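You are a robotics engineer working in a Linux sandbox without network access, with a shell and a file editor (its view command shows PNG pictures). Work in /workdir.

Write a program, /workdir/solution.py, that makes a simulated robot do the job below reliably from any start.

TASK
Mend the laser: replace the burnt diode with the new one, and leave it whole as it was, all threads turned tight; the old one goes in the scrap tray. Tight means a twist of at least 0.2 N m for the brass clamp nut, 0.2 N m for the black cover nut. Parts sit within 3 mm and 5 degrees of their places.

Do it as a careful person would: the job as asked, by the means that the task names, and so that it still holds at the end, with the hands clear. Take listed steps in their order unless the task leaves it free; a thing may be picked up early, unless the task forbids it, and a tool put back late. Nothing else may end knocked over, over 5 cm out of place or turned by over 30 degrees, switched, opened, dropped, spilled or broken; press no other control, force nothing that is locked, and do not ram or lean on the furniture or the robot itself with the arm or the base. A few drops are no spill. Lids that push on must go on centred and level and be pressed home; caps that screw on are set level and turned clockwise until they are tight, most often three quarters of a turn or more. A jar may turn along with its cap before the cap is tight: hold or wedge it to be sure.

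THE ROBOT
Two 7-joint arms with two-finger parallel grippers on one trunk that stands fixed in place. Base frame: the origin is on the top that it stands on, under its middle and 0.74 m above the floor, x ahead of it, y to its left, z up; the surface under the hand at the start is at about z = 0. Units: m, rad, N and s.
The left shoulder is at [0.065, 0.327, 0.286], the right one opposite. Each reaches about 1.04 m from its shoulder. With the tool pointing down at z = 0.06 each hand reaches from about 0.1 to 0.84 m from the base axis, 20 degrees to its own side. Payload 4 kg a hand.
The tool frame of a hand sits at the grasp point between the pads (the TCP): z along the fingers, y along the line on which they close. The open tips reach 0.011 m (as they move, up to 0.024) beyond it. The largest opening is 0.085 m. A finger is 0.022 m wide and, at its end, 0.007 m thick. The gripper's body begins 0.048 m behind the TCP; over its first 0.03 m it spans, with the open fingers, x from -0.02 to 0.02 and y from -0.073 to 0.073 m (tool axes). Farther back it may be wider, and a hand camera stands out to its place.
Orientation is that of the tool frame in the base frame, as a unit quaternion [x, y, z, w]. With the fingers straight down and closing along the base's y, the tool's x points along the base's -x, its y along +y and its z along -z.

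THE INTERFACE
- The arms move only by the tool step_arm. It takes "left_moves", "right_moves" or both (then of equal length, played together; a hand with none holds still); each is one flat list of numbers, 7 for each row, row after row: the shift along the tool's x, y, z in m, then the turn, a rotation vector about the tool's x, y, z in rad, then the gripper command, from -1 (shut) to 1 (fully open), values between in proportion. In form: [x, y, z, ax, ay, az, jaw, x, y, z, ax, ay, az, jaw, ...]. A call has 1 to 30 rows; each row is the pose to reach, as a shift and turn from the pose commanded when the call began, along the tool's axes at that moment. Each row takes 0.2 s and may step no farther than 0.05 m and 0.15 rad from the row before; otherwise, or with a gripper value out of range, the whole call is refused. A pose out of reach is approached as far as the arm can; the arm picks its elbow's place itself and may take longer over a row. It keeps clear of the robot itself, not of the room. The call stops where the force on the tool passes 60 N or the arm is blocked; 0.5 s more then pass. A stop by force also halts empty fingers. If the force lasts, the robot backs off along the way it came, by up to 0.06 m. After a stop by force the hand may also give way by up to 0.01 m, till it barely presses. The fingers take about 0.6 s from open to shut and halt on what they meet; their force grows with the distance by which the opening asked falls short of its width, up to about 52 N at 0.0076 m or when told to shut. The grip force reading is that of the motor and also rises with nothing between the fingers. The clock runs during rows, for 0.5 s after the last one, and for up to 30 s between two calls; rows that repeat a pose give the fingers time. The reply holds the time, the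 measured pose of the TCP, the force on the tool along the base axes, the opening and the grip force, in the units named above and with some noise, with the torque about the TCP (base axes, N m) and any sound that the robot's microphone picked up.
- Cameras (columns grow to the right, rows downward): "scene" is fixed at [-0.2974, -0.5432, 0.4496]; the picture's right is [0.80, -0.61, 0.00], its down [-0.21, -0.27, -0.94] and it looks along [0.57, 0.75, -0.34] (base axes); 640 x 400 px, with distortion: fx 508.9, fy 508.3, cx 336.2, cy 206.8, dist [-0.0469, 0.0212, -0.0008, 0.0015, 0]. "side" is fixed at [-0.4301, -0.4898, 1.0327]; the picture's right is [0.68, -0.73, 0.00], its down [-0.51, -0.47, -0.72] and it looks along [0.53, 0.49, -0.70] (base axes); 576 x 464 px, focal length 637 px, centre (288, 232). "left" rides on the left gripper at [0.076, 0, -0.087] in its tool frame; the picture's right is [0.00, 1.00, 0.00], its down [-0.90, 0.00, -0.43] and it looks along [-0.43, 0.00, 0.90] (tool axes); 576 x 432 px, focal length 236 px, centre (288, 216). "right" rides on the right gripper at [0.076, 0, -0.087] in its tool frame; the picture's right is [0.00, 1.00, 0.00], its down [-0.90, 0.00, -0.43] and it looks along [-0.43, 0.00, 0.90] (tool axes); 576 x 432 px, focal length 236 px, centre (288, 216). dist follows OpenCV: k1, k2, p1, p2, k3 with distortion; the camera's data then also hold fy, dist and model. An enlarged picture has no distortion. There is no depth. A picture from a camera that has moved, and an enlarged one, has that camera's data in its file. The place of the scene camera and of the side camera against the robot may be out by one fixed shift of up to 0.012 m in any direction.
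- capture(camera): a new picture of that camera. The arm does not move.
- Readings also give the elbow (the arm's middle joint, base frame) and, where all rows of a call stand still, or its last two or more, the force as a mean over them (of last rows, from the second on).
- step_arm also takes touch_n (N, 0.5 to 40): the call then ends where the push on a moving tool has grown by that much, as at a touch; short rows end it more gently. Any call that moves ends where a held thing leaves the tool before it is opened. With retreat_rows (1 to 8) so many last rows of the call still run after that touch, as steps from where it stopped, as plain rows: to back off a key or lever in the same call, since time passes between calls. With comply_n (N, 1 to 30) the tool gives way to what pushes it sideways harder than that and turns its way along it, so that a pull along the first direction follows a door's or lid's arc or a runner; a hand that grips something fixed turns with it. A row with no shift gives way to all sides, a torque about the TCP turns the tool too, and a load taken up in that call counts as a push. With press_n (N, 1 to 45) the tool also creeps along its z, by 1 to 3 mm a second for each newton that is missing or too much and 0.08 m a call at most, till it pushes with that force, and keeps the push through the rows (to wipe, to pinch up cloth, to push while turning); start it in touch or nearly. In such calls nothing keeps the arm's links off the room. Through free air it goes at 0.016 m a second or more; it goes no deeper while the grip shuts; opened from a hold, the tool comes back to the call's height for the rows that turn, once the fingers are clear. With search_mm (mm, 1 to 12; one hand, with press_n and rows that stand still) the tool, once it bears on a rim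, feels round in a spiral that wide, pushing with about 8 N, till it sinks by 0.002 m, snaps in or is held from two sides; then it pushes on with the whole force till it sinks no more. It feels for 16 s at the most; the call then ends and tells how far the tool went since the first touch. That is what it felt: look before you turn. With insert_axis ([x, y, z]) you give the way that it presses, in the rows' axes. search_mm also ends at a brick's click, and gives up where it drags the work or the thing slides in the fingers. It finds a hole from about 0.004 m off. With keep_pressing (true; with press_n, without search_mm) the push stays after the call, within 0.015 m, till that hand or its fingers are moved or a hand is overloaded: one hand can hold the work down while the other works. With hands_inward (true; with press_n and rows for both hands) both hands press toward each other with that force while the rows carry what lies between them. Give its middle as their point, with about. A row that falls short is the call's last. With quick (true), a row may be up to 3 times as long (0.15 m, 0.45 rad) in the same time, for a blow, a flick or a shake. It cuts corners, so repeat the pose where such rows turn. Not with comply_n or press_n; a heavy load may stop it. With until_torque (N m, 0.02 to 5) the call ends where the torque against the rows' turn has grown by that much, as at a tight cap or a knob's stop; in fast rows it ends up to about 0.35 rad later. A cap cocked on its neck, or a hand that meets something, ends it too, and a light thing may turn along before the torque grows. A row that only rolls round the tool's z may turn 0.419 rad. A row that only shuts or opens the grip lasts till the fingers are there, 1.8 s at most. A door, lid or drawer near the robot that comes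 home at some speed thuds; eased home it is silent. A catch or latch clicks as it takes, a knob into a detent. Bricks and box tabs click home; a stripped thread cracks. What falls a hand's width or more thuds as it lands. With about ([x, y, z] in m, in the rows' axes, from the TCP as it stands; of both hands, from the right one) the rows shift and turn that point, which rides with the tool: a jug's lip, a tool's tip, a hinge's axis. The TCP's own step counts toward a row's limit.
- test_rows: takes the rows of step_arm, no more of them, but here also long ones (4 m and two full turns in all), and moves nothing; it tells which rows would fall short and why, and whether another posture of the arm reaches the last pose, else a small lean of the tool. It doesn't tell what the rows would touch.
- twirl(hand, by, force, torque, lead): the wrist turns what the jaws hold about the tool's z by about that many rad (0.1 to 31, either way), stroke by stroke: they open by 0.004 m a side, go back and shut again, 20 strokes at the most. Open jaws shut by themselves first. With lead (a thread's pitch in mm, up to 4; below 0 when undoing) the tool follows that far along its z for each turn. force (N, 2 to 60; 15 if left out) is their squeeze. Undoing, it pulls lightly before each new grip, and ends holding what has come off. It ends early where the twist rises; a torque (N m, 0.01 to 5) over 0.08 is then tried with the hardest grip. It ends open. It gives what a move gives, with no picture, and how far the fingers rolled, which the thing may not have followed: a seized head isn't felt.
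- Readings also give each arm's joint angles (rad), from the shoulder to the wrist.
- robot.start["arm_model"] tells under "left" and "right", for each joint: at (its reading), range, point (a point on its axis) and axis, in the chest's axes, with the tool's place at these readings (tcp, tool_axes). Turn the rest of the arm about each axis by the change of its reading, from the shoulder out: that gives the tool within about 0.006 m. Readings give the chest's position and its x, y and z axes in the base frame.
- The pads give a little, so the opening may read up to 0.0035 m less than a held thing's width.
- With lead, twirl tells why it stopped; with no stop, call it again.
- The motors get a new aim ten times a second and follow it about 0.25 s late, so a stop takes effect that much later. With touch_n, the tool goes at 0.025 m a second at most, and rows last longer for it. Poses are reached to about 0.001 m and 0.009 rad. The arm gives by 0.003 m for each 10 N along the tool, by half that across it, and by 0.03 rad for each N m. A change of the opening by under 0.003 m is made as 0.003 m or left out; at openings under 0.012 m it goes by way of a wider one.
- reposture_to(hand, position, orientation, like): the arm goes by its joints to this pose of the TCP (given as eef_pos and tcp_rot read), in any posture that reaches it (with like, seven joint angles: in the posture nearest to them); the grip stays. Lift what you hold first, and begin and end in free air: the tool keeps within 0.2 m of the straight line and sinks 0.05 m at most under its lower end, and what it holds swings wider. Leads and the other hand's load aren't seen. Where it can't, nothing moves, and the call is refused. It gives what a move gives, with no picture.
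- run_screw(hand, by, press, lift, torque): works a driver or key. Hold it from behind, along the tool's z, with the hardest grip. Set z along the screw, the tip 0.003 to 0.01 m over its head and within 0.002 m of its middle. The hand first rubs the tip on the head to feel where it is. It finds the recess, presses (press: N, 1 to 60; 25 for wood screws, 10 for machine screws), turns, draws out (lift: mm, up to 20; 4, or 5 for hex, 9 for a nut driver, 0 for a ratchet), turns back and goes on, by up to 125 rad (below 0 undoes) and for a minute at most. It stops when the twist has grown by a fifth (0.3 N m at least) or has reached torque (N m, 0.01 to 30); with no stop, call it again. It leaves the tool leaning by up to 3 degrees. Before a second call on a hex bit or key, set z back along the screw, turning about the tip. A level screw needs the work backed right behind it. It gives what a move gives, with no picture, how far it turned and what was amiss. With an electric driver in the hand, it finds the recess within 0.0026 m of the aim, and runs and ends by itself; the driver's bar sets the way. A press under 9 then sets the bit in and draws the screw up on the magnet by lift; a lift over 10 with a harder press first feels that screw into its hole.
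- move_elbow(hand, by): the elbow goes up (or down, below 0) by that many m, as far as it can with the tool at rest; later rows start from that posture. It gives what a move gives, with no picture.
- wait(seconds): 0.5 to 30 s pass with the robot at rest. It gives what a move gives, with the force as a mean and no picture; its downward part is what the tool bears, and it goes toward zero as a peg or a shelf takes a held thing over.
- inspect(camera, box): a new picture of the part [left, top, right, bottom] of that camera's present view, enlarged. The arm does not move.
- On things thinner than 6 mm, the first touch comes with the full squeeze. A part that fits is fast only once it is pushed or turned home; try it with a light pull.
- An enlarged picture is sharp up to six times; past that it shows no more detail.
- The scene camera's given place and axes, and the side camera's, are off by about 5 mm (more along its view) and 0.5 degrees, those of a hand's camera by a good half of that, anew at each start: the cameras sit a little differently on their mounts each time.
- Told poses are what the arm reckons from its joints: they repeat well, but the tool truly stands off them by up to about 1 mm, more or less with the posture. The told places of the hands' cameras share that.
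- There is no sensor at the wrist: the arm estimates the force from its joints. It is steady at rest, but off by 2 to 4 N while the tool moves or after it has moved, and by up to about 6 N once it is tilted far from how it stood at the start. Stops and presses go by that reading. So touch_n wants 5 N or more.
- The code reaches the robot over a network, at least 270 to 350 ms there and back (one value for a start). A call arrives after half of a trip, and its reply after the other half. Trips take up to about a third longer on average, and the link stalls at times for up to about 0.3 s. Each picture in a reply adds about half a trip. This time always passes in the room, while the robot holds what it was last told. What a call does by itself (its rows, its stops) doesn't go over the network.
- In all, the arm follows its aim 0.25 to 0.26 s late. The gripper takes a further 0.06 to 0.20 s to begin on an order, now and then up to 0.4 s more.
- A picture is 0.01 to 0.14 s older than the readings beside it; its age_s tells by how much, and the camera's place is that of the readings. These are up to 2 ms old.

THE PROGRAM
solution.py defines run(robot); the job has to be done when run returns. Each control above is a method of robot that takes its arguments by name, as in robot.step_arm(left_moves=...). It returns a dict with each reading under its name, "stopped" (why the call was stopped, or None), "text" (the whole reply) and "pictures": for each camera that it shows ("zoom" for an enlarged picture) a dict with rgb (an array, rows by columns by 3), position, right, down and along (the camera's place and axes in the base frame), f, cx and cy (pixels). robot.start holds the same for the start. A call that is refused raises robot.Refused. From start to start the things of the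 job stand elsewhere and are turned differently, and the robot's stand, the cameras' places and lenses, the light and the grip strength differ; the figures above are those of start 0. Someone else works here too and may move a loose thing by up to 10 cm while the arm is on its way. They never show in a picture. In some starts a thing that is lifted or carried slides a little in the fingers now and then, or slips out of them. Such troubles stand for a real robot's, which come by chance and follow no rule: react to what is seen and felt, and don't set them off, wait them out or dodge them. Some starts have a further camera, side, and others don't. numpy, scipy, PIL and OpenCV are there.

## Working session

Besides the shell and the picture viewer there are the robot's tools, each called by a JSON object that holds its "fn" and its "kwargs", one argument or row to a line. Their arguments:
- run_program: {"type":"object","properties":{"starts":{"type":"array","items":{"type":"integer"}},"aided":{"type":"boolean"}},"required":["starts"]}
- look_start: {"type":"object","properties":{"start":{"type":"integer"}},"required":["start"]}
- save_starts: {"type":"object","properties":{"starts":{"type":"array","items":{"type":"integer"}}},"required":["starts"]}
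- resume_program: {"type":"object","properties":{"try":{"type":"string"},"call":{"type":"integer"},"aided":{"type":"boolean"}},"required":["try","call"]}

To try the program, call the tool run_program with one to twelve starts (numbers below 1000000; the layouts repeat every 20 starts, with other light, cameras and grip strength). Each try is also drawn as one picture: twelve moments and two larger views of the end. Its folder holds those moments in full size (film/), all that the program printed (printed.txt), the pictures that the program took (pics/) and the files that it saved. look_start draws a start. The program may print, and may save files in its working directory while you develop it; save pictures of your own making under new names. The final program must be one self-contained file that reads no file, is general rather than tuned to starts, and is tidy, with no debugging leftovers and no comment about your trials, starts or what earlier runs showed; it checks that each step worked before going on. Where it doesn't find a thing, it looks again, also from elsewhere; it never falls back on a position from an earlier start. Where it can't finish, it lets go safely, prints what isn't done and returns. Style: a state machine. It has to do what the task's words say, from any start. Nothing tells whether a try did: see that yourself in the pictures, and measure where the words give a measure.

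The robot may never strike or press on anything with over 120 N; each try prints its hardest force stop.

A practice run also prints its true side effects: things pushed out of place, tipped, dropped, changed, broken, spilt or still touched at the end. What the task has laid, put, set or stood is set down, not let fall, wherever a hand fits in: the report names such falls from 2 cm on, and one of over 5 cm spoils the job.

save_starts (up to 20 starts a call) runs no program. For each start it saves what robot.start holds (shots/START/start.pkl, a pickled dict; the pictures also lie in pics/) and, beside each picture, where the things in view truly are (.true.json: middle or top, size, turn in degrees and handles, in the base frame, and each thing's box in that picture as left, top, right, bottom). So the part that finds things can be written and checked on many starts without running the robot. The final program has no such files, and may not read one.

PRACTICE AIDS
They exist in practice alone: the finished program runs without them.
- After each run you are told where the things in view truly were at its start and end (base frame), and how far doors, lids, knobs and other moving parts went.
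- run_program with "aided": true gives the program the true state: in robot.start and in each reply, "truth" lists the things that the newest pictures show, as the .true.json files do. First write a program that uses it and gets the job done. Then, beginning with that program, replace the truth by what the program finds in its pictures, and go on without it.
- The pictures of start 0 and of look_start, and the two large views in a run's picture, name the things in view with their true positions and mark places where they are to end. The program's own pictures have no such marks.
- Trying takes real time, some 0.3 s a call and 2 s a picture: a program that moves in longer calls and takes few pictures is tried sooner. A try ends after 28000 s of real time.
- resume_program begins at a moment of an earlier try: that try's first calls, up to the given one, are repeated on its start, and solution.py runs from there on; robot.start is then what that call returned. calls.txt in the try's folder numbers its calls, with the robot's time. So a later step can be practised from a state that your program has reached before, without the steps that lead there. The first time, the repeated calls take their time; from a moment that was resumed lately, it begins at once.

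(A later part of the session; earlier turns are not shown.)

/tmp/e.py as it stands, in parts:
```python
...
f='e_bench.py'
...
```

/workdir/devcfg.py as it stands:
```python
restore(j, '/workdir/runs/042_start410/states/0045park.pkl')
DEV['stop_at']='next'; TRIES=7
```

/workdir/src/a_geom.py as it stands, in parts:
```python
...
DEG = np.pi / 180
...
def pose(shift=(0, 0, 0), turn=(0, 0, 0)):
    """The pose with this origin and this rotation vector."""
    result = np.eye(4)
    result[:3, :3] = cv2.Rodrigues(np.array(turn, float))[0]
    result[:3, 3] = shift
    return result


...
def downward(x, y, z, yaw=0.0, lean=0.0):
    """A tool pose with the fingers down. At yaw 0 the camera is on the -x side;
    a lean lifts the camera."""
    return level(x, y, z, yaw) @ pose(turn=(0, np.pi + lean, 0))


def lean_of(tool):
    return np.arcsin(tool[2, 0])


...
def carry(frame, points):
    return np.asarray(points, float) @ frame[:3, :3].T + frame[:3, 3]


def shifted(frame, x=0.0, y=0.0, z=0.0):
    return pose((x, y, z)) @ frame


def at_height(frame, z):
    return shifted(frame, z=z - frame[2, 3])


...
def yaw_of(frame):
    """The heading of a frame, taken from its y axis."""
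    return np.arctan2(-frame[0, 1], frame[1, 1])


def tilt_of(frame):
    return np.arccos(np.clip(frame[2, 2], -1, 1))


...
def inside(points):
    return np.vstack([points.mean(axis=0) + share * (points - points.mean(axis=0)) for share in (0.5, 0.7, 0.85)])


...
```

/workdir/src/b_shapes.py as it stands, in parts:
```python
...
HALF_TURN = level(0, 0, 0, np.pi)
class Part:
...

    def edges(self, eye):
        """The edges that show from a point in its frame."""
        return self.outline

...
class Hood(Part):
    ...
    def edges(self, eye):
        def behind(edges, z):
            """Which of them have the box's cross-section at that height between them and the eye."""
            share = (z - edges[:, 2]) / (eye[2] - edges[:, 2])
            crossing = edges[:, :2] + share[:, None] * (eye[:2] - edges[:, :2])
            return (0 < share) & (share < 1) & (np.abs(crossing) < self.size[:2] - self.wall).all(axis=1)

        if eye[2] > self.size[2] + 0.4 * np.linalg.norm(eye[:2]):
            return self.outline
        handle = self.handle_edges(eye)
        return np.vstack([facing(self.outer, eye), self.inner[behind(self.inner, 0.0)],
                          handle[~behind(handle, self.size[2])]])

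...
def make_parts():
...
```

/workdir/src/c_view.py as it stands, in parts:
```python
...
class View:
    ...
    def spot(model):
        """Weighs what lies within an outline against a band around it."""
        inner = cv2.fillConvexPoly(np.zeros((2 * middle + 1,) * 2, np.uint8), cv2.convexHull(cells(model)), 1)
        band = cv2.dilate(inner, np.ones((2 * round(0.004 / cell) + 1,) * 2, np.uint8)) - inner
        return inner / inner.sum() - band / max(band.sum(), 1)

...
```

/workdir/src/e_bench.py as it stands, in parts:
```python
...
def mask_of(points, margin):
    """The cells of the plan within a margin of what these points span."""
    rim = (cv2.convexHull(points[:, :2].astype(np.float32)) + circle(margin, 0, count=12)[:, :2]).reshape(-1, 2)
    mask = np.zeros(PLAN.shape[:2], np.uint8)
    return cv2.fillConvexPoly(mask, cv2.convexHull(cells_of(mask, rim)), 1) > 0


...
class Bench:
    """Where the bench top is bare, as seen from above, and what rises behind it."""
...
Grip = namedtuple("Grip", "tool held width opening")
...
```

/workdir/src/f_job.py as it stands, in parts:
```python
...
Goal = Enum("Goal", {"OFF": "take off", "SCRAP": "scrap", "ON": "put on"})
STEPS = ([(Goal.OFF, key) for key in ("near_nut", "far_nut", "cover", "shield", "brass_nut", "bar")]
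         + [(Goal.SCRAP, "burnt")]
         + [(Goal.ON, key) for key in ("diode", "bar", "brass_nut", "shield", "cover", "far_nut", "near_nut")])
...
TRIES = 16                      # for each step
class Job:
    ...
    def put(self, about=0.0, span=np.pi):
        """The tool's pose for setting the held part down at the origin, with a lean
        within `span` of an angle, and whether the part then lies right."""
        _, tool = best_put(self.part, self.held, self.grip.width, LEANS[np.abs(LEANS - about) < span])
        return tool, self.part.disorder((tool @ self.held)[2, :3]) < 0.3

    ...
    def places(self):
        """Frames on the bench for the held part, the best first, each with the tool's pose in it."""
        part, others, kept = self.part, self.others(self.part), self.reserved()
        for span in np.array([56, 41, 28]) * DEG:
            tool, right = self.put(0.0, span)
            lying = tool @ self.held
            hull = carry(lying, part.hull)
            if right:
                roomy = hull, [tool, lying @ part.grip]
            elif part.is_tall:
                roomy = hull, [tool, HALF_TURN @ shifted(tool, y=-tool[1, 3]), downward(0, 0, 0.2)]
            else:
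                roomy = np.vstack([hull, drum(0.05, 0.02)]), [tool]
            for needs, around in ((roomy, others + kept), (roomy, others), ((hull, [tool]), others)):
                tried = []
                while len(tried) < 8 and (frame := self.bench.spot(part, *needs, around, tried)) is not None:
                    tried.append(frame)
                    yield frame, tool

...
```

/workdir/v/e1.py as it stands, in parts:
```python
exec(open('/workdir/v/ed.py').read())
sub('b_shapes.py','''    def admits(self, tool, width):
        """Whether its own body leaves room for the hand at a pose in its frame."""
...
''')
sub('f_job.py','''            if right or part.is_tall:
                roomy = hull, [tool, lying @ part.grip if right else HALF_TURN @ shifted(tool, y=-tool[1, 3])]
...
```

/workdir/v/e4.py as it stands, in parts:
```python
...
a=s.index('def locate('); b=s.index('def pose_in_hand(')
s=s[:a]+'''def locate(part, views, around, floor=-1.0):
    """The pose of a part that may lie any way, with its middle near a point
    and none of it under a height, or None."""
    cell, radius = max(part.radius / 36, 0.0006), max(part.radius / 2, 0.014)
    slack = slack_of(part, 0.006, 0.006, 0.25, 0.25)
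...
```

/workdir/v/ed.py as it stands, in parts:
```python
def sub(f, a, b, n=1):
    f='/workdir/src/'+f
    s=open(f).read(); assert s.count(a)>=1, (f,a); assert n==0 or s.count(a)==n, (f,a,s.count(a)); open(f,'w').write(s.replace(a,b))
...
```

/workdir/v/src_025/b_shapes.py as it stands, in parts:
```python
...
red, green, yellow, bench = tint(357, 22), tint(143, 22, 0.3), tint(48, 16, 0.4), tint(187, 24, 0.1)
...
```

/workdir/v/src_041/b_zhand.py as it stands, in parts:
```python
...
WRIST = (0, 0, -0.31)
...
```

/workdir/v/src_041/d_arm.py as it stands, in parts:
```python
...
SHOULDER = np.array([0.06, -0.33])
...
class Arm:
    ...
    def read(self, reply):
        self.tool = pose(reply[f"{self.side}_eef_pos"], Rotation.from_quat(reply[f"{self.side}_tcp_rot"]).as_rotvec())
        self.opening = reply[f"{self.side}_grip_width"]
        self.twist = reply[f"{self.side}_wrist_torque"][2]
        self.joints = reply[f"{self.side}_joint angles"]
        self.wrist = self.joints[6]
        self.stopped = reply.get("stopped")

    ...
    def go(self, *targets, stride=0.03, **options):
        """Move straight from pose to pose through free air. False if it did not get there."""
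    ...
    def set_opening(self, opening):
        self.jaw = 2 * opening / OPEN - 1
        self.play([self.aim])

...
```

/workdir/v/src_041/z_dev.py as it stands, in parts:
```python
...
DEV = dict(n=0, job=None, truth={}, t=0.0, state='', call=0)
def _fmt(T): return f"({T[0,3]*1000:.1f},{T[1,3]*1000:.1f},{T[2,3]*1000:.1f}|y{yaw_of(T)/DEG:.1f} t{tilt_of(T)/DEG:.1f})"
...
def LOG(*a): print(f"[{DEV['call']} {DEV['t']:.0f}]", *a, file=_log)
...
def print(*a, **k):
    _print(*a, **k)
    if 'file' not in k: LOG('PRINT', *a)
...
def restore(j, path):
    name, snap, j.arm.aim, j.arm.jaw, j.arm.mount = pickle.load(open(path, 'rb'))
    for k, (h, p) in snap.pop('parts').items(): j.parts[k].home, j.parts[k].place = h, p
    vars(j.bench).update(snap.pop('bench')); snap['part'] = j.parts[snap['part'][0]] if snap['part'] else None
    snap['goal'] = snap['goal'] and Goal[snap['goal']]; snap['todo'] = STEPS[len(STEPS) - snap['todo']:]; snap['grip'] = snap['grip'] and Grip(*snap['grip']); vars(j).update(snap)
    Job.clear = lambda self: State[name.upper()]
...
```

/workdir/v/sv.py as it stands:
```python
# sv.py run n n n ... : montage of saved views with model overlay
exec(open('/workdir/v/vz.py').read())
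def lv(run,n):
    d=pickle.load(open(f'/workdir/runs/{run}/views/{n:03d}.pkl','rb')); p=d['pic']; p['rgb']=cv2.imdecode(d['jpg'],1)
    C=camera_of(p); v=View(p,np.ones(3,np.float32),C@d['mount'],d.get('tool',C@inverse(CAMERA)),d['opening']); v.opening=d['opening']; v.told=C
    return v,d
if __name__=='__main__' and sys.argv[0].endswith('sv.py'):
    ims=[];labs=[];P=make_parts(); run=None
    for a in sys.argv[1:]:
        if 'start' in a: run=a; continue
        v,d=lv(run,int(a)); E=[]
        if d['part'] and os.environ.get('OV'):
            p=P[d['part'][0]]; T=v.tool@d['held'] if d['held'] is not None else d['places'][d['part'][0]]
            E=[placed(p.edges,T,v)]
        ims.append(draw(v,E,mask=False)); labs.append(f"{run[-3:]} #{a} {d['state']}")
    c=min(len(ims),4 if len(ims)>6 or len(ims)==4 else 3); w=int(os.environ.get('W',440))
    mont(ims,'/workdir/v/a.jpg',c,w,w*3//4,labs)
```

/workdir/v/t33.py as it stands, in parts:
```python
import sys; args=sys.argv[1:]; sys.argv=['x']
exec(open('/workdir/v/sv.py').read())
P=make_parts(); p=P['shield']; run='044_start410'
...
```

```bash
cd /workdir; cat > v/e2.py <<'E'
exec(open('/workdir/v/ed.py').read())
sub('b_shapes.py','''    def edges(self, eye):
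        def behind(edges, z):''','''    def is_under(self, eye):
        return eye[2] > self.size[2] + 0.4 * np.linalg.norm(eye[:2])

    def patch(self, eye):
        return inside(self.face if self.is_under(eye) else self.outer[:, :3])

    def edges(self, eye):
        def behind(edges, z):''')
sub('b_shapes.py','''        if eye[2] > self.size[2] + 0.4 * np.linalg.norm(eye[:2]):
            return self.outline''','''        if self.is_under(eye):
            return self.outline''')
E
python3 v/e2.py; ./build.sh dev; time OMP_NUM_THREADS=1 python3 v/t32.py 2 '044*'
```

```text
2027 solution.py
Counter({'good': 5})
good 044_start410 [7, 8] old True d0 0.001 d 0.0012 tilt 90 low 0.001 share 0.88
good 044_start410 [14, 15] old True d0 0.018 d 0.0011 tilt 90 low 0.001 share 0.89
good 044_start410 [22, 23] old True d0 0.019 d 0.0005 tilt 90 low 0.001 share 0.88
good 044_start410 [29, 30] old True d0 0.018 d 0.0010 tilt 90 low 0.001 share 0.93
good 044_start410 [37, 38] old True d0 0.018 d 0.0008 tilt 90 low 0.001 share 0.86
real	0m15.868s
user	0m25.826s
sys	0m0.628s
```

{"fn": "resume_program", "kwargs": {
  "try": "042_start410",
  "call": 292,
  "aided": true
}}

```text
start 410: the program ran to its end; ended at 791 s after 108 calls; force stops 0; side effects: none; picture: runs/045_start410/film.png
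truly, at the start (base frame, m): diode middle [0.378, -0.024, 0.008], turned -179.0 degrees; red laser cover middle [0.26, 0.12, 0.07], turned -90.0 degrees; black cover nut middle [0.26, 0.188, 0.11], turned -90.0 degrees; black cover nut middle [0.26, 0.052, 0.11], turned -90.0 degrees; scrap tray top [0.195, -0.09, 0.004], turned -26.0 degrees; laser leaflet middle [0.536, 0.112, 0.133], turned -87.0 degrees; diode keeper middle [0.35, -0.115, 0.01], turned -90.0 degrees; scrap tray middle [0.195, -0.09, 0.013], turned 154.0 degrees
truly, at the end (base frame, m): diode middle [0.378, -0.024, 0.008], turned -179.0 degrees; green clamp bar middle [0.252, 0.136, 0.054], turned -90.0 degrees; copper heat shield middle [0.184, -0.419, 0.049], turned 0.0 degrees; red laser cover middle [0.325, -0.379, 0.056], turned -90.0 degrees; brass clamp nut middle [0.249, 0.136, 0.066], turned -90.0 degrees; black cover nut middle [0.445, -0.3, 0.008], turned -45.0 degrees; black cover nut middle [0.394, -0.252, 0.008], turned -45.0 degrees; burnt diode middle [0.278, 0.136, 0.042], turned -90.0 degrees; scrap tray top [0.195, -0.09, 0.004], turned -26.0 degrees; scrap tray middle [0.195, -0.09, 0.013], turned 154.0 degrees
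grasp: the heat shield is out of reach
grasp: the heat shield is out of reach
grasp: the heat shield is out of reach
grasp: the heat shield is out of reach
grasp: the heat shield is out of reach
not done: take off the heat shield
not done: take off the brass clamp nut
not done: take off the clamp bar
not done: scrap the burnt diode
not done: put on the new diode
not done: put on the clamp bar
not done: put on the brass clamp nut
not done: put on the heat shield
not done: put on the red cover
not done: put on the black cover nut
not done: put on the black cover nut
time 790.9 calls 108 pics 36 cpu 48
```

```bash
cd /workdir; cut -c1-200 runs/045_start410/log.txt | head -50; sed -n 1,172p src/d_arm.py | grep -n "def can_go" -A22; cat src/b_zhand.py
```

```text
[0 0] PARK heat shield at (397.9,227.3,128.7|y173.3 t168.1) w 0.0027
[5 575]   held#1 heat shield change(-0.4,-0.6,-0.1|y-0.3 t0.7) vs nominal(50.2,-19.7,81.0|y75.3 t142.5) [0.95] w 0.0031
[12 585]   sink 0.9 lateral [-0.1 -0.1] [-1.3, 0.1, 3.7] 
[14 588]   set_down (185.0,-420.0,0.0|y-90.0 t0.0) True sure False tool (131.4,-492.8,81.4|y-90.0 t127.6) place (184.9,-461.2,49.4|y90.2 t89.4) q [-2.138, 1.696, -1.604, 1.946, 0.759, 1.777, 1.628]
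[14 588] FIND heat shield at (131.4,-492.8,81.4|y-90.0 t127.6) w 0.0109
[21 593]   locate#[3] heat shield (184.9,-463.2,43.3|y90.4 t92.0) up [-1.   -0.04 -0.03] mid [ 184.6 -421.7   41.8] max 0.9 2.0s truth [0.184, -0.419, 0.049] 0.0 90
[25 601]     test row 2, 3 (row 2: the arm would meet the robot's body; short by 0.0 m and 0.279 rad; another posture of the arm reaches the last pose)
[28 606]   locate#[7, 8] heat shield (185.2,-460.9,48.5|y90.5 t89.8) up [-1. -0.  0.] mid [ 184.8 -419.4   48.6] max 0.94 5.1s truth [0.184, -0.419, 0.049] 0.0 90
[28 606] GRASP heat shield at (185.1,-421.5,167.8|y169.9 t179.8) w 0.0109
[28 606]   standing (185.2,-460.9,48.4|y90.5 t89.8) moved [ 0.0022  0.0207 -0.0442] [0.76, 0.75]
[29 606]     test row 1, 2, 3, 4, 5, 6 (row 1: joint 4 at its end (1 is at the shoulder); short by 0.009 m and 0.227 rad; another posture of the arm reaches th
[29 606] PRINT grasp: the heat shield is out of reach
[31 614] FIND heat shield at (185.0,-421.4,167.8|y170.1 t179.9) w 0.0109
[41 633]   locate#[10] heat shield (185.0,-463.5,43.2|y90.4 t92.0) up [-1.   -0.04 -0.04] mid [ 184.7 -422.    41.7] max 0.89 1.9s truth [0.184, -0.419, 0.049] 0.0 90
[48 653]   locate#[14, 15] heat shield (184.6,-461.4,48.9|y90.3 t89.9) up [-1. -0.  0.] mid [ 184.4 -419.9   49. ] max 0.9 5.1s truth [0.184, -0.419, 0.049] 0.0 90
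[48 653] GRASP heat shield at (184.6,-421.7,168.6|y-9.6 t179.6) w 0.0109
[48 653]   standing (184.6,-461.3,49.0|y90.3 t89.9) moved [0.0031 0.0034 0.0052] [0.83, 0.82]
[49 653]     test row 4, 5 (row 4: joint 4 at its end (1 is at the shoulder); short by 0.008 m and 0.279 rad; another posture of the arm reaches the last pose)
[49 653] PRINT grasp: the heat shield is out of reach
[51 661] FIND heat shield at (184.6,-421.7,168.6|y-9.5 t179.7) w 0.0109
[59 671]   locate#[17] heat shield (184.4,-465.0,36.6|y90.5 t91.0) up [-1.   -0.01 -0.02] mid [ 184.  -423.5   35.9] max 0.91 1.9s truth [0.184, -0.419, 0.049] 0.0 90
[66 692]   locate#[21, 22] heat shield (184.3,-461.5,48.3|y-90.0 t89.9) up [ 1. -0.  0.] mid [ 184.3 -420.    48.4] max 0.82 5.0s truth [0.184, -0.419, 0.049] 0.0 90
[66 692] GRASP heat shield at (184.5,-423.1,159.9|y-10.1 t179.9) w 0.0109
[66 692]   standing (184.2,-461.5,48.3|y90.0 t89.9) moved [-0.0691 -0.0294 -0.0089] [0.7, 0.71]
[67 692]     test row 4, 5 (row 4: joint 4 at its end (1 is at the shoulder); short by 0.008 m and 0.279 rad; another posture of the arm reaches the last pose)
[67 692] PRINT grasp: the heat shield is out of reach
[69 701] FIND heat shield at (184.5,-423.2,164.7|y-9.9 t179.8) w 0.0109
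[79 723]   locate#[24] heat shield (185.0,-461.4,48.2|y90.6 t89.9) up [-1.  0.  0.] mid [ 184.5 -419.9   48.3] max 0.92 2.0s truth [0.184, -0.419, 0.049] 0.0 90
[86 742]   locate#[28, 29] heat shield (184.6,-461.2,48.7|y-89.8 t89.9) up [1. 0. 0.] mid [ 184.5 -419.7   48.8] max 0.95 4.8s truth [0.184, -0.419, 0.049] 0.0 90
[86 742] GRASP heat shield at (184.4,-420.4,170.9|y-10.3 t179.4) w 0.0109
[86 742]   standing (184.5,-461.3,48.7|y90.2 t89.9) moved [-0.0749 -0.03    0.0009] [0.79, 0.79]
[87 742]     test row 4, 5 (row 4: joint 4 at its end (1 is at the shoulder); short by 0.009 m and 0.314 rad; another posture of the arm reaches the last pose)
[87 742] PRINT grasp: the heat shield is out of reach
[89 750] FIND heat shield at (184.5,-420.3,170.9|y-10.1 t179.4) w 0.0109
[97 761]   locate#[31] heat shield (184.7,-463.6,45.1|y90.3 t91.9) up [-1.    0.03 -0.03] mid [ 184.4 -422.1   43.7] max 0.99 2.1s truth [0.184, -0.419, 0.049] 0.0 90
[104 781]   locate#[35, 36] heat shield (184.5,-461.3,48.9|y90.3 t89.9) up [-1. -0.  0.] mid [ 184.3 -419.8   49. ] max 0.95 4.8s truth [0.184, -0.419, 0.049] 0.0 90
[104 781] GRASP heat shield at (184.1,-422.2,169.5|y-9.9 t179.7) w 0.0109
[104 781]   standing (184.5,-461.3,48.9|y90.3 t89.9) moved [-0.0082  0.0108 -0.0052] [0.81, 0.8]
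[105 781]     test row 4, 5 (row 4: joint 4 at its end (1 is at the shoulder); short by 0.009 m and 0.314 rad; another posture of the arm reaches the last pose)
[105 781] PRINT grasp: the heat shield is out of reach
[108 791] PRINT not done: take off the heat shield
[108 791] PRINT not done: take off the brass clamp nut
[108 791] PRINT not done: take off the clamp bar
[108 791] PRINT not done: scrap the burnt diode
[108 791] PRINT not done: put on the new diode
[108 791] PRINT not done: put on the clamp bar
[108 791] PRINT not done: put on the brass clamp nut
[108 791] PRINT not done: put on the heat shield
[108 791] PRINT not done: put on the red cover
[108 791] PRINT not done: put on the black cover nut
107:    def can_go(self, *targets):
108-        path = self.path(list(targets), 0.15, 0.6)
109-        return self.rows_in_reach(path) == len(path)
110-
111-    def sink(self, target, beyond=0.003):
112-        """Lower the tool step by step until it bears on something, to `beyond` under
113-        a pose at most, and ease the push. Gives its height over that pose."""
114-        while self.aim[2, 3] > target[2, 3] - beyond and self.tool[2, 3] - self.aim[2, 3] < GIVE:
115-            if not self.play([at_height(target, self.aim[2, 3] - 0.0015)]):
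116-                raise Trouble(self.stopped)
117-        height = self.tool[2, 3]
118-        self.play([at_height(target, height - 0.0005)])
119-        return height - target[2, 3]
120-
121-    def set_opening(self, opening):
122-        self.jaw = 2 * opening / OPEN - 1
123-        self.play([self.aim])
124-
125-    def roll(self, angle, rise=0.0, rate=0.4, **options):
126-        """Turn the tool clockwise about its axis as seen from above. Gives the angle turned."""
127-        count = int(abs(angle) / rate) + 1
128-        start, before = self.aim, yaw_of(self.tool)
129-        wrist = self.wrist


# -------------------------------------------------------------------- hand
# All in the tool frame.

CAMERA = np.array([[0, -0.90283, -0.43, 0.0762],
                   [1, 0, 0, 0],
                   [0, -0.43, 0.90283, -0.0867],
                   [0, 0, 0, 1]])
WRIST = (0, 0, -0.31)
BODY_BLOCKS = [corners((-0.04, 0.04), (-0.042, 0.042), (-0.36, -0.075)),
               corners((-0.055, -0.03), (-0.022, 0.022), (-0.11, -0.066)),
               corners((0.03, 0.1), (-0.022, 0.022), (-0.115, -0.07)),
               corners((0.03, 0.078), (-0.048, 0.048), (-0.16, -0.125))]


def tip_of(opening):
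    """How far the fingertips reach at an opening."""
    return np.sqrt(0.0568 ** 2 - (opening / 2 - 0.0053) ** 2) - 0.0322


def finger_blocks(opening):
    """Blocks of eight corners that enclose the fingers and their links."""
    half, tip = opening / 2, tip_of(opening)
    blocks = [corners((-0.03, 0.03), (-0.05, 0.05), (-0.08, -0.05))]
    for s in (1, -1):
        blocks.append(corners((-0.011, 0.0113), (s * (half - 0.0003), s * (half + 0.0077)), (tip - 0.04, tip)))
        blocks.append(np.vstack([
            corners((-0.011, 0.0115), (s * half, s * (half + 0.016)), (tip - 0.02,)),
            corners((-0.014, 0.015), (s * half, s * (half + 0.02)), (tip - 0.038,))]))
        blocks.append(np.vstack([
            corners((-0.02, 0.02), (s * (half + 0.0005), s * (half + 0.028)), (tip - 0.037,)),
            corners((-0.02, 0.02), (s * 0.008, s * (0.06 + 0.3 * half)), (-0.056,))]))
    return blocks


def skin(block, step):
    """Points about `step` apart on the faces of a block of eight corners."""
    block = block.reshape(2, 2, 2, 3)
    counts = [int(np.linalg.norm(np.diff(block, axis=axis), axis=-1).max() / step) + 2 for axis in range(3)]
    weights = [np.column_stack([np.linspace(1, 0, count), np.linspace(0, 1, count)]) for count in counts]
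    outer = np.ones(counts, bool)
    outer[1:-1, 1:-1, 1:-1] = False
    return np.einsum("ai,bj,ck,ijkd->abcd", *weights, block)[outer]


@functools.lru_cache(maxsize=None)
def hand_points(width, opening):
    """Points on the hand as it closes from an opening to a width."""
    blocks = finger_blocks(opening) + finger_blocks(width + 0.001)[1::3] + BODY_BLOCKS
    return np.vstack([skin(block, np.clip((tip_of(opening) - block[:, 2].max()) / 6, 0.003, 0.016))
                      for block in blocks])
```

View /workdir/runs/045_start410/film.png

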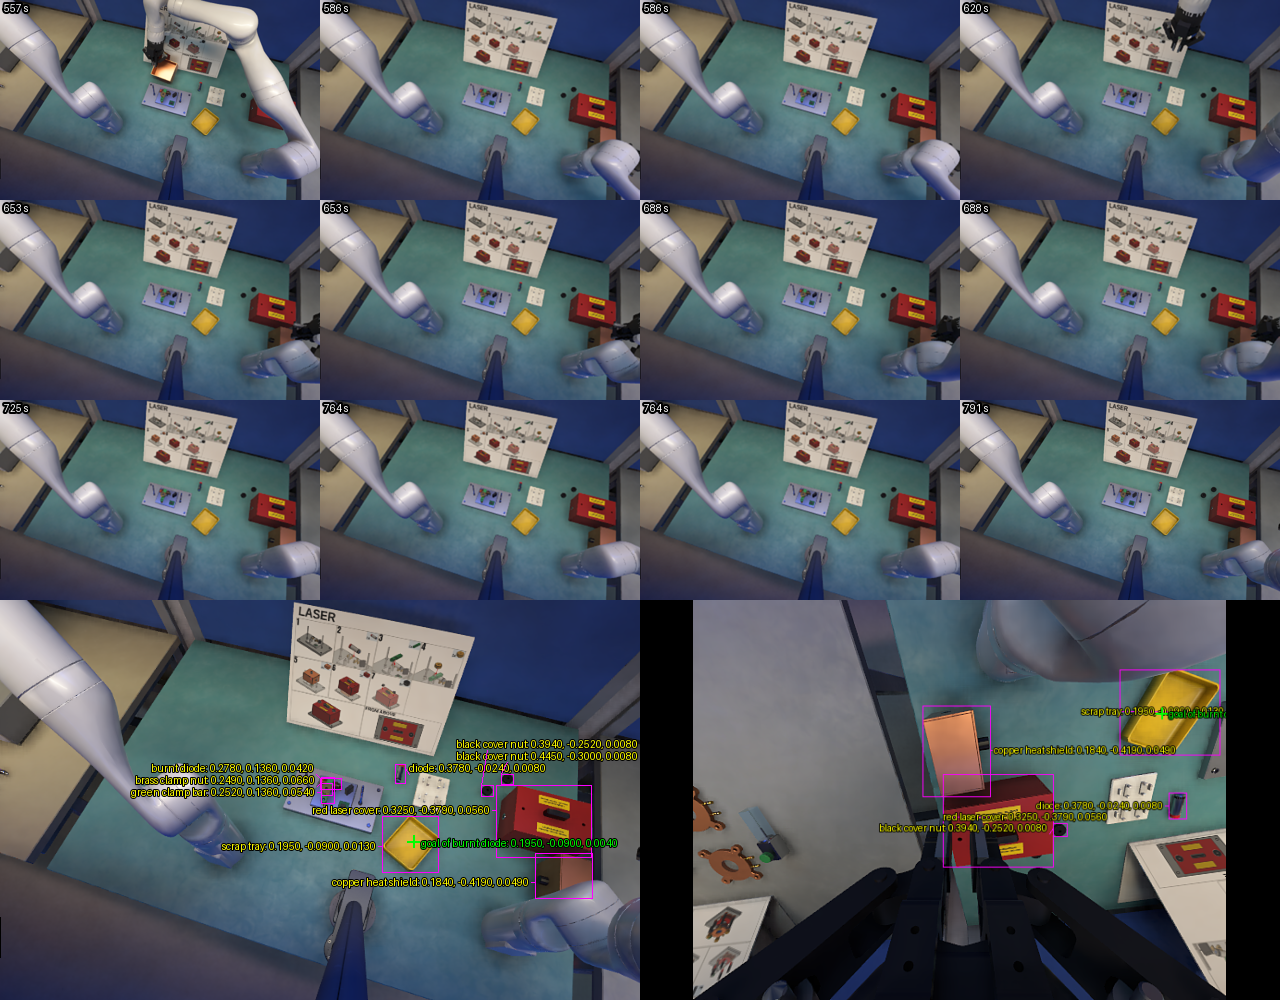

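```bash
cd /workdir; cat > v/t34.py <<'E'
import sys,pickle; sys.argv=['x']
exec(open('/workdir/v/sv.py').read())
class A: pass
def load(path):
    j=Job.__new__(Job); j.parts=make_parts(); j.bench=Bench(); j.arm=A()
    name, snap, j.arm.aim, j.arm.jaw, j.arm.mount = pickle.load(open(path, 'rb'))
    for k, (h, p) in snap.pop('parts').items(): j.parts[k].home, j.parts[k].place = h, p
    vars(j.bench).update(snap.pop('bench')); snap['part'] = j.parts[snap['part'][0]] if snap['part'] else None
    snap['goal'] = snap['goal'] and Goal[snap['goal']]; snap['todo'] = STEPS[len(STEPS) - snap['todo']:]; snap['grip'] = snap['grip'] and Grip(*snap['grip']); vars(j).update(snap)
    return j
j=load('/workdir/runs/042_start410/states/0045park.pkl'); part=j.part
others=j.others(part)
for span in (56,41):
    tool,right=j.put(0,span*DEG); lying=tool@j.held; hull=carry(lying,part.hull)
    print('span',span,'lean',lean_of(tool)/DEG,'tilt',tilt_of(lying)/DEG,'knob',carry(lying,(0,0,0.075)),'tool',tool[:3,3],'wrist',carry(tool,WRIST))
    knob=carry(lying,(0,0,0.085))
    for nm,tools in (('alone',[tool]),('up',[tool,downward(*knob)]),('15',[tool,downward(*knob,0,-15*DEG*np.sign(lean_of(tool)))]),('25',[tool,downward(*knob,0,-25*DEG*np.sign(lean_of(tool)))])):
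        tried=[]
        while len(tried)<6 and (f:=j.bench.spot(part,hull,tools,others,tried)) is not None: tried.append(f)
        print(nm,[(round(f[0,3],2),round(f[1,3],2),round(yaw_of(f)/DEG)) for f in tried])
im=np.dstack([j.bench.bare*120+j.bench.taken*60,j.bench.bare*120,np.clip(j.bench.backdrop*900,0,255)]).astype(np.uint8)
for o in others: im[mask_of(carry(o.place,o.hull),0.001)]=(0,255,255)
cv2.imwrite('/workdir/v/a.jpg',cv2.resize(im.transpose(1,0,2)[::-1,::-1],None,fx=3,fy=3,interpolation=0))
print(SHOULDER)
E
python3 v/t34.py 2>&1 | sed 's/np.float64//g'
```

```text
span 56 lean 53.0 tilt 89.95974476048563 knob [-0.0335  0.      0.0481] tool [ 0.0455 -0.053   0.0589] wrist [ 0.2931 -0.053   0.2454]
alone [((0.19), (-0.42), -90), ((0.19), (-0.36), -90), ((0.19), (-0.31), -90), ((0.53), (-0.28), -90), ((0.53), (-0.22), -90), ((0.46), (-0.44), 90)]
up [((0.53), (-0.28), -90), ((0.21), (0.31), -90), ((0.28), (0.31), 180), ((0.16), (0.28), 180), ((0.26), (0.29), -90)]
15 [((0.16), (0.28), 180), ((0.53), (-0.28), -90)]
25 [((0.16), (0.28), 180)]
span 41 lean 40.49999999999999 tilt 102.45974476048563 knob [-0.0327  0.      0.0446] tool [ 0.0421 -0.053   0.0723] wrist [ 0.2434 -0.053   0.308 ]
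alone [((0.19), (-0.41), -90), ((0.19), (-0.36), -90), ((0.46), (-0.43), 90), ((0.54), (-0.32), -90), ((0.58), (-0.41), 180), ((0.54), (-0.26), -90)]
up [((0.54), (-0.32), -90), ((0.54), (-0.26), -90), ((0.48), (-0.39), 90), ((0.52), (-0.21), 180), ((0.6), (-0.25), -90), ((0.18), (0.31), -90)]
15 [((0.54), (-0.32), -90), ((0.18), (0.32), 0), ((0.2), (0.31), 180), ((0.52), (-0.36), -90)]
25 [((0.54), (-0.32), -90), ((0.18), (0.32), 0), ((0.52), (-0.36), -90), ((0.17), (0.3), 180)]
[ 0.06 -0.33]
```

View /workdir/v/a.jpg

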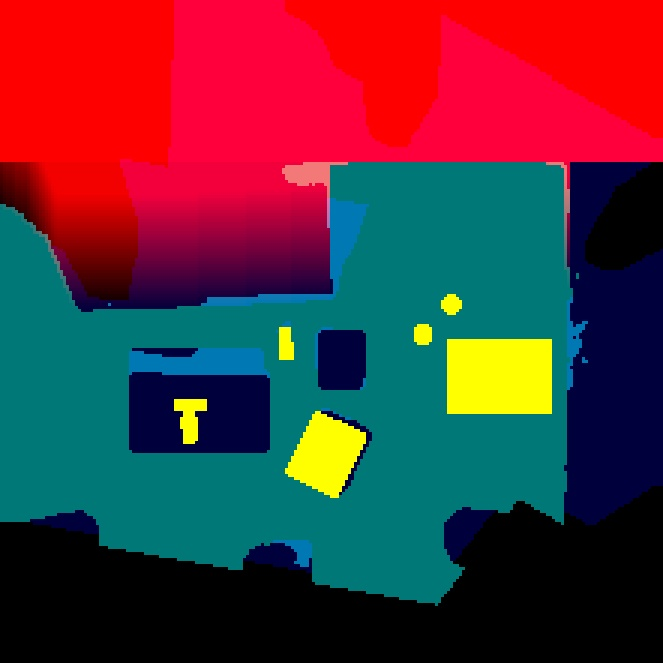

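```bash
cd /workdir; cat > v/e3.py <<'E'
exec(open('/workdir/v/ed.py').read())
sub('f_job.py','''[tool, HALF_TURN @ shifted(tool, y=-tool[1, 3]), downward(0, 0, 0.2)]''','''[tool, downward(*(lying @ part.grip)[:3, 3], 0, -lean_of(tool) / 4)]''')
E
python3 v/e3.py; ./build.sh dev
```

```text
2027 solution.py
```

{"fn": "resume_program", "kwargs": {
  "try": "042_start410",
  "call": 292,
  "aided": true
}}

```text
start 410: the program ran to its end; ended at 703 s after 89 calls; force stops 0; side effects: none; picture: runs/046_start410/film.png
truly, at the start (base frame, m): diode middle [0.378, -0.024, 0.008], turned -179.0 degrees; red laser cover middle [0.26, 0.12, 0.07], turned -90.0 degrees; black cover nut middle [0.26, 0.188, 0.11], turned -90.0 degrees; black cover nut middle [0.26, 0.052, 0.11], turned -90.0 degrees; scrap tray top [0.195, -0.09, 0.004], turned -26.0 degrees; laser leaflet middle [0.536, 0.112, 0.133], turned -87.0 degrees; diode keeper middle [0.35, -0.115, 0.01], turned -90.0 degrees; scrap tray middle [0.195, -0.09, 0.013], turned 154.0 degrees
truly, at the end (base frame, m): diode middle [0.378, -0.024, 0.008], turned -179.0 degrees; green clamp bar middle [0.252, 0.136, 0.054], turned -90.0 degrees; copper heat shield middle [0.475, -0.4, 0.042], turned -75.0 degrees; red laser cover middle [0.325, -0.379, 0.056], turned -90.0 degrees; brass clamp nut middle [0.249, 0.136, 0.066], turned -90.0 degrees; black cover nut middle [0.445, -0.3, 0.008], turned -45.0 degrees; black cover nut middle [0.394, -0.252, 0.008], turned -45.0 degrees; burnt diode middle [0.278, 0.136, 0.042], turned -90.0 degrees; scrap tray top [0.195, -0.09, 0.004], turned -26.0 degrees; diode keeper middle [0.35, -0.115, 0.01], turned -90.0 degrees
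the laser is mended
time 703.1 calls 89 pics 20 cpu 21
```

```bash
cd /workdir; cut -c1-230 runs/046_start410/log.txt | head -50
```

```text
[0 0] PARK heat shield at (397.9,227.3,128.7|y173.3 t168.1) w 0.0027
[5 571]   held#1 heat shield change(0.1,0.2,-0.0|y0.0 t1.0) vs nominal(49.4,-19.8,80.7|y75.1 t142.3) [0.94] w 0.0031
[12 580]   sink 0.9 lateral [ 0.3 -0.2] [-1.7, 0.8, 1.0] 
[14 583]   set_down (530.0,-280.0,0.0|y-90.0 t0.0) True sure False tool (477.0,-353.0,81.4|y-89.6 t127.4) place (530.4,-321.2,49.2|y90.5 t89.2) q [-1.182, 1.869, -1.868, 1.655, 1.023, 1.473, 1.103]
[14 583] FIND heat shield at (477.0,-353.0,81.4|y-89.6 t127.4) w 0.0109
[21 587]   locate#[3] heat shield (530.8,-320.6,48.0|y90.8 t89.8) up [-1.  0.  0.] mid [ 530.3 -279.1   48.2] max 0.91 1.9s truth [0.529, -0.279, 0.049] 1.0 90
[27 600]   locate#[7, 8] heat shield (530.3,-320.4,49.8|y-89.4 t90.0) up [ 1.  0. -0.] mid [ 529.9 -278.9   49.7] max 0.99 5.1s truth [0.529, -0.279, 0.049] 1.0 90
[27 600] GRASP heat shield at (530.7,-278.8,171.0|y-10.0 t179.9) w 0.0109
[27 600]   standing (530.3,-320.4,49.7|y90.7 t90.0) moved [-0.0049 -0.0107 -0.0353] [0.88, 0.88]
[28 600]   grip (529.4,-234.0,64.2|y-89.3 t156.0) lean -24 w 0.0196 o 0.0286 mountable False put 0.72 0.3s
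[32 615]   see#9 heat shield (530.3,-320.2,49.4|y90.8 t90.6)  [0.95] truth [0.529, -0.279, 0.049] 1.0 90
[32 615]   standing (530.3,-320.4,49.1|y90.6 t89.8) moved [ 0.0173 -0.221  -0.2933] [0.8, 0.8]
[37 622] LIFT heat shield at (530.0,-234.0,64.0|y-89.5 t156.2) w 0.0199
[38 625] PARK heat shield at (528.8,-234.0,104.1|y-89.6 t156.1) w 0.0199
[42 633]   held#10 heat shield change(-0.5,-0.2,0.9|y-0.1 t0.0) vs nominal(-18.5,-70.0,42.9|y75.0 t66.6) [1.0] w 0.0199
[49 642]   sink 0.1 lateral [0.3 0.3] [-1.0, -0.2, 3.8] 
[51 646]   set_down (465.0,-405.0,0.0|y-90.0 t0.0) True sure False tool (464.5,-439.1,115.7|y-89.9 t125.0) place (465.2,-412.8,10.0|y89.9 t11.4) q [-1.312, 1.632, -1.642, 1.468, 0.689, 1.487, 1.429]
[51 646] FIND heat shield at (464.5,-439.1,115.7|y-89.9 t125.0) w 0.0293
[58 650]   locate#[12] heat shield (465.6,-405.2,0.3|y-90.3 t0.8) up [-0.01  0.01  1.  ] mid [ 465.2 -405.7   41.8] max 1.0 1.9s truth [0.464, -0.405, 0.042] 0.0 0
[64 662]   locate#[16, 17] heat shield (465.0,-405.4,0.5|y-90.3 t0.2) up [-0.  0.  1.] mid [ 465.  -405.5   42. ] max 0.98 4.3s truth [0.464, -0.405, 0.042] 0.0 0
[64 662] GRASP heat shield at (464.8,-406.1,160.2|y-10.0 t179.9) w 0.0293
[64 662]   standing (465.1,-405.8,0.0|y89.6 t0.0) moved [ 0.0265 -0.4204 -0.481 ] [0.73]
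[65 662]   grip (465.1,-405.8,90.5|y-15.4 t180.0) lean -0 w 0.0196 o 0.0320 mountable True put 0.00 0.1s
[69 673]   see#18 heat shield (464.7,-405.2,0.5|y89.7 t0.3)  [0.92] truth [0.464, -0.405, 0.042] 0.0 0
[69 673]   standing (465.1,-405.3,0.0|y89.9 t0.0) moved [ 0.4426 -0.1174 -0.5155] [0.91]
[73 679] LIFT heat shield at (465.3,-405.3,90.8|y-15.1 t179.9) w 0.0191
[74 682] PARK heat shield at (464.8,-405.5,131.1|y-15.1 t179.9) w 0.0191
[78 689]   held#19 heat shield change(-0.2,0.0,0.4|y-0.2 t0.0) vs nominal(-0.2,0.2,0.1|y-0.2 t0.0) [0.98] w 0.0191
[85 698]   sink 0.3 lateral [-0.5  0.3] [-0.4, 0.5, -0.6] 
[87 700]   set_down (475.0,-400.0,0.0|y-90.0 t0.0) True sure True tool (475.2,-400.2,126.3|y-90.2 t179.9) place (474.6,-399.6,0.5|y14.6 t0.0) q [-0.925, 0.986, -1.382, 1.838, 1.03, 1.269, 0.798]
[87 700] CHECK heat shield at (475.2,-400.2,126.3|y-90.2 t179.9) w 0.0316
[88 700]   see#20 heat shield (475.6,-399.7,0.4|y14.6 t0.0)  [0.91] truth [0.475, -0.4, 0.042] -75.0 0
[88 700] NEXT heat shield at (475.2,-400.2,126.3|y-90.2 t179.9) w 0.0316
[89 703] PRINT the laser is mended
[89 703] PRINT time 703.1 calls 89 pics 20 cpu 21
```

View /workdir/runs/046_start410/film.png

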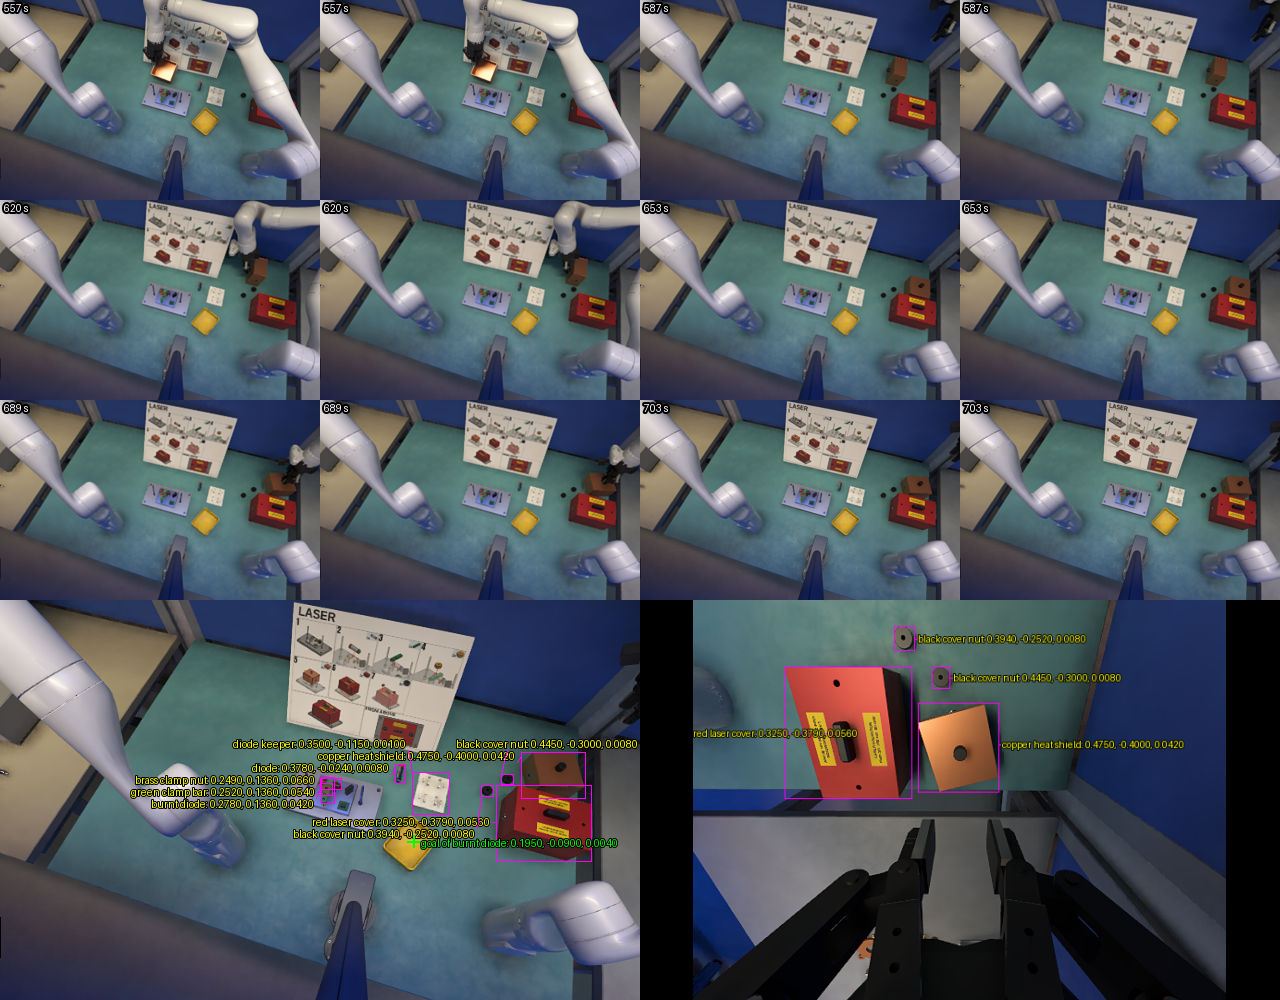

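```bash
cd /workdir; for r in runs/041_start4{05,13,21,22,33,34,38,39,41}; do [ -d $r ] && (echo $r; grep -n "PARK red cover\|FIT red cover\|set_down" $r/log.txt | head -4 | cut -c1-120); done 2>/dev/null | head -50; ls runs | grep 041_; head -3 runs/041_start441/calls.txt; grep -c . runs/041_start441/calls.txt; tail -1 runs/041_start441/log.txt; sed -n 1,106p src/d_arm.py
```

```text
runs/041_start422
38:[112 223]   set_down (310.0,-130.0,0.0|y-90.0 t0.0) True sure True tool (310.4,-128.6,66.1|y-90.0 t178.1) place (310.
81:[236 441]   set_down (445.0,-180.0,0.0|y-90.0 t0.0) True sure True tool (445.6,-180.3,63.1|y-90.2 t178.7) place (445.
93:[250 460] PARK red cover at (210.7,219.8,149.5|y-89.9 t179.8) w 0.0139
96:[264 482]   set_down (325.0,-280.0,0.0|y-90.0 t0.0) True sure True tool (325.1,-279.7,151.2|y-90.0 t179.7) place (324
runs/041_start433
40:[110 216]   set_down (395.0,-185.0,0.0|y-90.0 t0.0) True sure True tool (394.9,-184.8,61.6|y-89.7 t179.6) place (395.
72:[191 385]   set_down (450.0,-120.0,0.0|y-90.0 t0.0) True sure True tool (450.1,-119.6,62.3|y-89.8 t179.0) place (450.
84:[205 404] PARK red cover at (209.8,170.7,149.4|y-90.0 t179.7) w 0.014
87:[219 427]   set_down (390.0,-335.0,0.0|y-90.0 t0.0) True sure True tool (390.3,-335.0,151.0|y-90.0 t179.8) place (390
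runs/041_start434
38:[107 212]   set_down (330.0,-250.0,0.0|y-90.0 t0.0) True sure True tool (329.7,-249.9,63.4|y-90.0 t178.9) place (330.
70:[189 378]   set_down (460.0,-145.0,0.0|y-90.0 t0.0) True sure True tool (460.5,-144.4,63.8|y-90.3 t179.2) place (460.
82:[203 397] PARK red cover at (260.4,120.0,149.9|y-90.4 t179.6) w 0.0141
85:[216 418]   set_down (325.0,-380.0,0.0|y-90.0 t0.0) True sure True tool (325.8,-379.6,150.5|y-90.3 t179.9) place (324
runs/041_start438
38:[103 214]   set_down (365.0,-200.0,0.0|y-90.0 t0.0) True sure True tool (365.5,-199.6,64.8|y-89.8 t178.7) place (365.
70:[187 390]   set_down (445.0,-150.0,0.0|y-90.0 t0.0) True sure True tool (445.9,-149.8,64.2|y-90.2 t179.4) place (445.
82:[201 410] PARK red cover at (309.5,169.4,149.0|y-90.2 t179.9) w 0.014
85:[214 431]   set_down (325.0,-330.0,0.0|y-90.0 t0.0) True sure True tool (325.5,-329.7,151.4|y-90.0 t179.5) place (325
runs/041_start439
38:[106 207]   set_down (390.0,-145.0,0.0|y-90.0 t0.0) True sure True tool (390.1,-145.3,63.3|y-90.4 t179.4) place (390.
70:[190 376]   set_down (390.0,-200.0,0.0|y-90.0 t0.0) True sure True tool (389.5,-200.4,63.2|y-90.0 t179.3) place (389.
82:[204 395] PARK red cover at (260.8,169.8,149.2|y-90.2 t179.6) w 0.0139
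85:[217 416]   set_down (325.0,-330.0,0.0|y-90.0 t0.0) True sure True tool (325.1,-330.2,151.2|y-90.3 t179.9) place (324
runs/041_start441
38:[108 229]   set_down (330.0,-130.0,0.0|y-90.0 t0.0) True sure True tool (329.9,-129.3,64.9|y-89.8 t179.4) place (330.
70:[192 404]   set_down (200.0,-95.0,0.0|y-90.0 t0.0) True sure True tool (200.6,-95.1,63.3|y-89.7 t179.6) place (200.2,
82:[206 422] PARK red cover at (208.9,170.7,148.9|y-89.8 t179.5) w 0.0139
85:[220 446]   set_down (435.0,-330.0,0.0|y-90.0 t0.0) True sure True tool (435.1,-330.2,150.9|y-90.2 t179.6) place (434
041_start31
041_start403
041_start409
041_start410
041_start412
041_start417
041_start422
041_start433
041_start434
041_start438
041_start439
041_start441
1 4.4 s step_arm
2 13.4 s reposture_to
3 17.6 s reposture_to
984
[984 1767] PRINT time 1766.6 calls 984 pics 98 cpu 52

# --------------------------------------------------------------------- arm

OPEN = 0.085
SHOULDER = np.array([0.06, -0.33])
ROLL_LIMIT = 2.85               # of the last joint, with a margin
GIVE = 0.0018                   # the arm yields this much to a light push


class Trouble(Exception):
    """A step did not work; the part has to be looked for again."""


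class Arm:
    """One arm, moved by poses in the base frame."""

    def __init__(self, robot, side):
        self.robot, self.side = robot, side
        self.jaw = 1.0
        self.mount = np.eye(4)  # the camera's true pose in its told one
        self.gains = None       # of its colour channels
        self.offsets = []       # at each picture, of the tool from where the camera's told pose puts it
        self.read(robot.start)
        self.aim = self.tool

    def read(self, reply):
        self.tool = pose(reply[f"{self.side}_eef_pos"], Rotation.from_quat(reply[f"{self.side}_tcp_rot"]).as_rotvec())
        self.opening = reply[f"{self.side}_grip_width"]
        self.twist = reply[f"{self.side}_wrist_torque"][2]
        self.joints = reply[f"{self.side}_joint angles"]
        self.wrist = self.joints[6]
        self.stopped = reply.get("stopped")

    def rows(self, path):
        flat, last = [], np.zeros(3)
        for target in path:
            step = inverse(self.aim) @ target
            turn = turn_of(step)
            other = turn * (1 - 2 * np.pi / max(np.linalg.norm(turn), 1e-9))
            last = min(turn, other, key=lambda vector: np.linalg.norm(vector - last))
            flat += [*step[:3, 3], *last, self.jaw]
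        return {f"{self.side}_moves": [float(value) for value in flat]}

    def play(self, path, **options):
        """Run through these poses, a row each. False if the arm was stopped."""
        self.read(self.robot.step_arm(**self.rows(path), **options))
        self.aim = self.tool if self.stopped else path[-1]
        return not self.stopped

    def spins(self, targets):
        """For each leg, the turn about the vertical that keeps the last joint in its range."""
        wrist = self.wrist
        for start, end in zip([self.aim] + targets, targets):
            (x0, y0), (x1, y1) = start[:2, 3] - SHOULDER, end[:2, 3] - SHOULDER
            swing = wrap(np.arctan2(y1, x1) - np.arctan2(y0, x0))
            spin = wrap(yaw_of(end) - yaw_of(start))
            if abs(spin) > 0.3 and self.side == "right":
                spin = wrap(wrist + spin - swing) - wrist + swing
            wrist += spin - swing
            yield start, end, spin

    def path(self, targets, stride, turn_stride):
        path = []
        for start, end, spin in self.spins(targets):
            turn = abs(spin) + gap(level(0, 0, 0, spin) @ start, end)[1]
            count = int(max(gap(start, end)[0] / stride, turn / turn_stride) + 0.999)
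            path += [blend(start, end, (i + 1) / count, spin) for i in range(count)]
        return path or targets[-1:]

    def go(self, *targets, stride=0.03, **options):
        """Move straight from pose to pose through free air. False if it did not get there."""
        path = self.path(list(targets), stride, 0.12)
        for first in range(0, len(path), 24):
            if not self.play(path[first:first + 24], **options):
                return False
        if 0.003 < gap(self.aim, self.tool)[0] < 0.02:
            self.play([self.aim], **options)
        distance, angle = gap(self.aim, self.tool)
        self.aim = blend(self.aim, self.tool, 0.4 if distance < 0.0015 and angle < 0.012 else 1.0)
        return distance < 0.004 and angle < 0.03

    def must_go(self, *targets, **options):
        if not self.go(*targets, **options):
            raise Trouble(self.stopped or "a pose was out of reach")

    def reposture(self, target, like):
        """Go to a pose with joint angles like these, or else as the arm stands."""
        try:
            self.read(self.robot.reposture_to(hand=self.side, position=target[:3, 3].tolist(), like=like,
                                              orientation=Rotation.from_matrix(target[:3, :3]).as_quat().tolist()))
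            self.aim = self.tool
        except self.robot.Refused:
            self.go(target)

    def settle(self, target, point=(0, 0, 0.024), within=0.0004):
        """Go to a pose, until that point of the tool is over its place."""
        for _ in range(5):
            self.must_go(target)
            if np.linalg.norm((carry(self.tool, point) - carry(target, point))[:2]) < within:
                break

    def rows_in_reach(self, path):
        text = self.robot.test_rows(**self.rows(path))["text"]
        short = re.search(r"short\D*(\d+)", text)
        return int(short.group(1)) - 1 if short else len(path)
```

```bash
cd /workdir; ls runs/041_start439/states | grep -A1 -B1 0204; cat > devcfg.py <<'E'
restore(j, '/workdir/runs/041_start439/states/0204park.pkl')
DEV['stop_at']='next'; TRIES=8
_a=j.arm
_a.go(at_height(_a.aim,0.27)); _a.go(downward(0.30,-0.33,0.27,-90*DEG))
_t=downward(0.30,-0.35,0.16,-90*DEG)@pose(turn=(0.95,0,0))
_t=shifted(_t,z=0.012-carry(_t@j.held,j.part.hull)[:,2].min())
_a.go(at_height(_t,0.22)); _a.go(_t,stride=0.01,touch_n=10); LOG('tipped',_fmt(_a.tool),_fmt(_a.tool@j.held))
_a.set_opening(0.05); _a.go(_a.aim@pose((0,0,-0.05))); _a.go(downward(0.3,-0.33,0.3,-90*DEG))
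E
```

```text
0203lift.pkl
0204park.pkl
0217check.pkl
```

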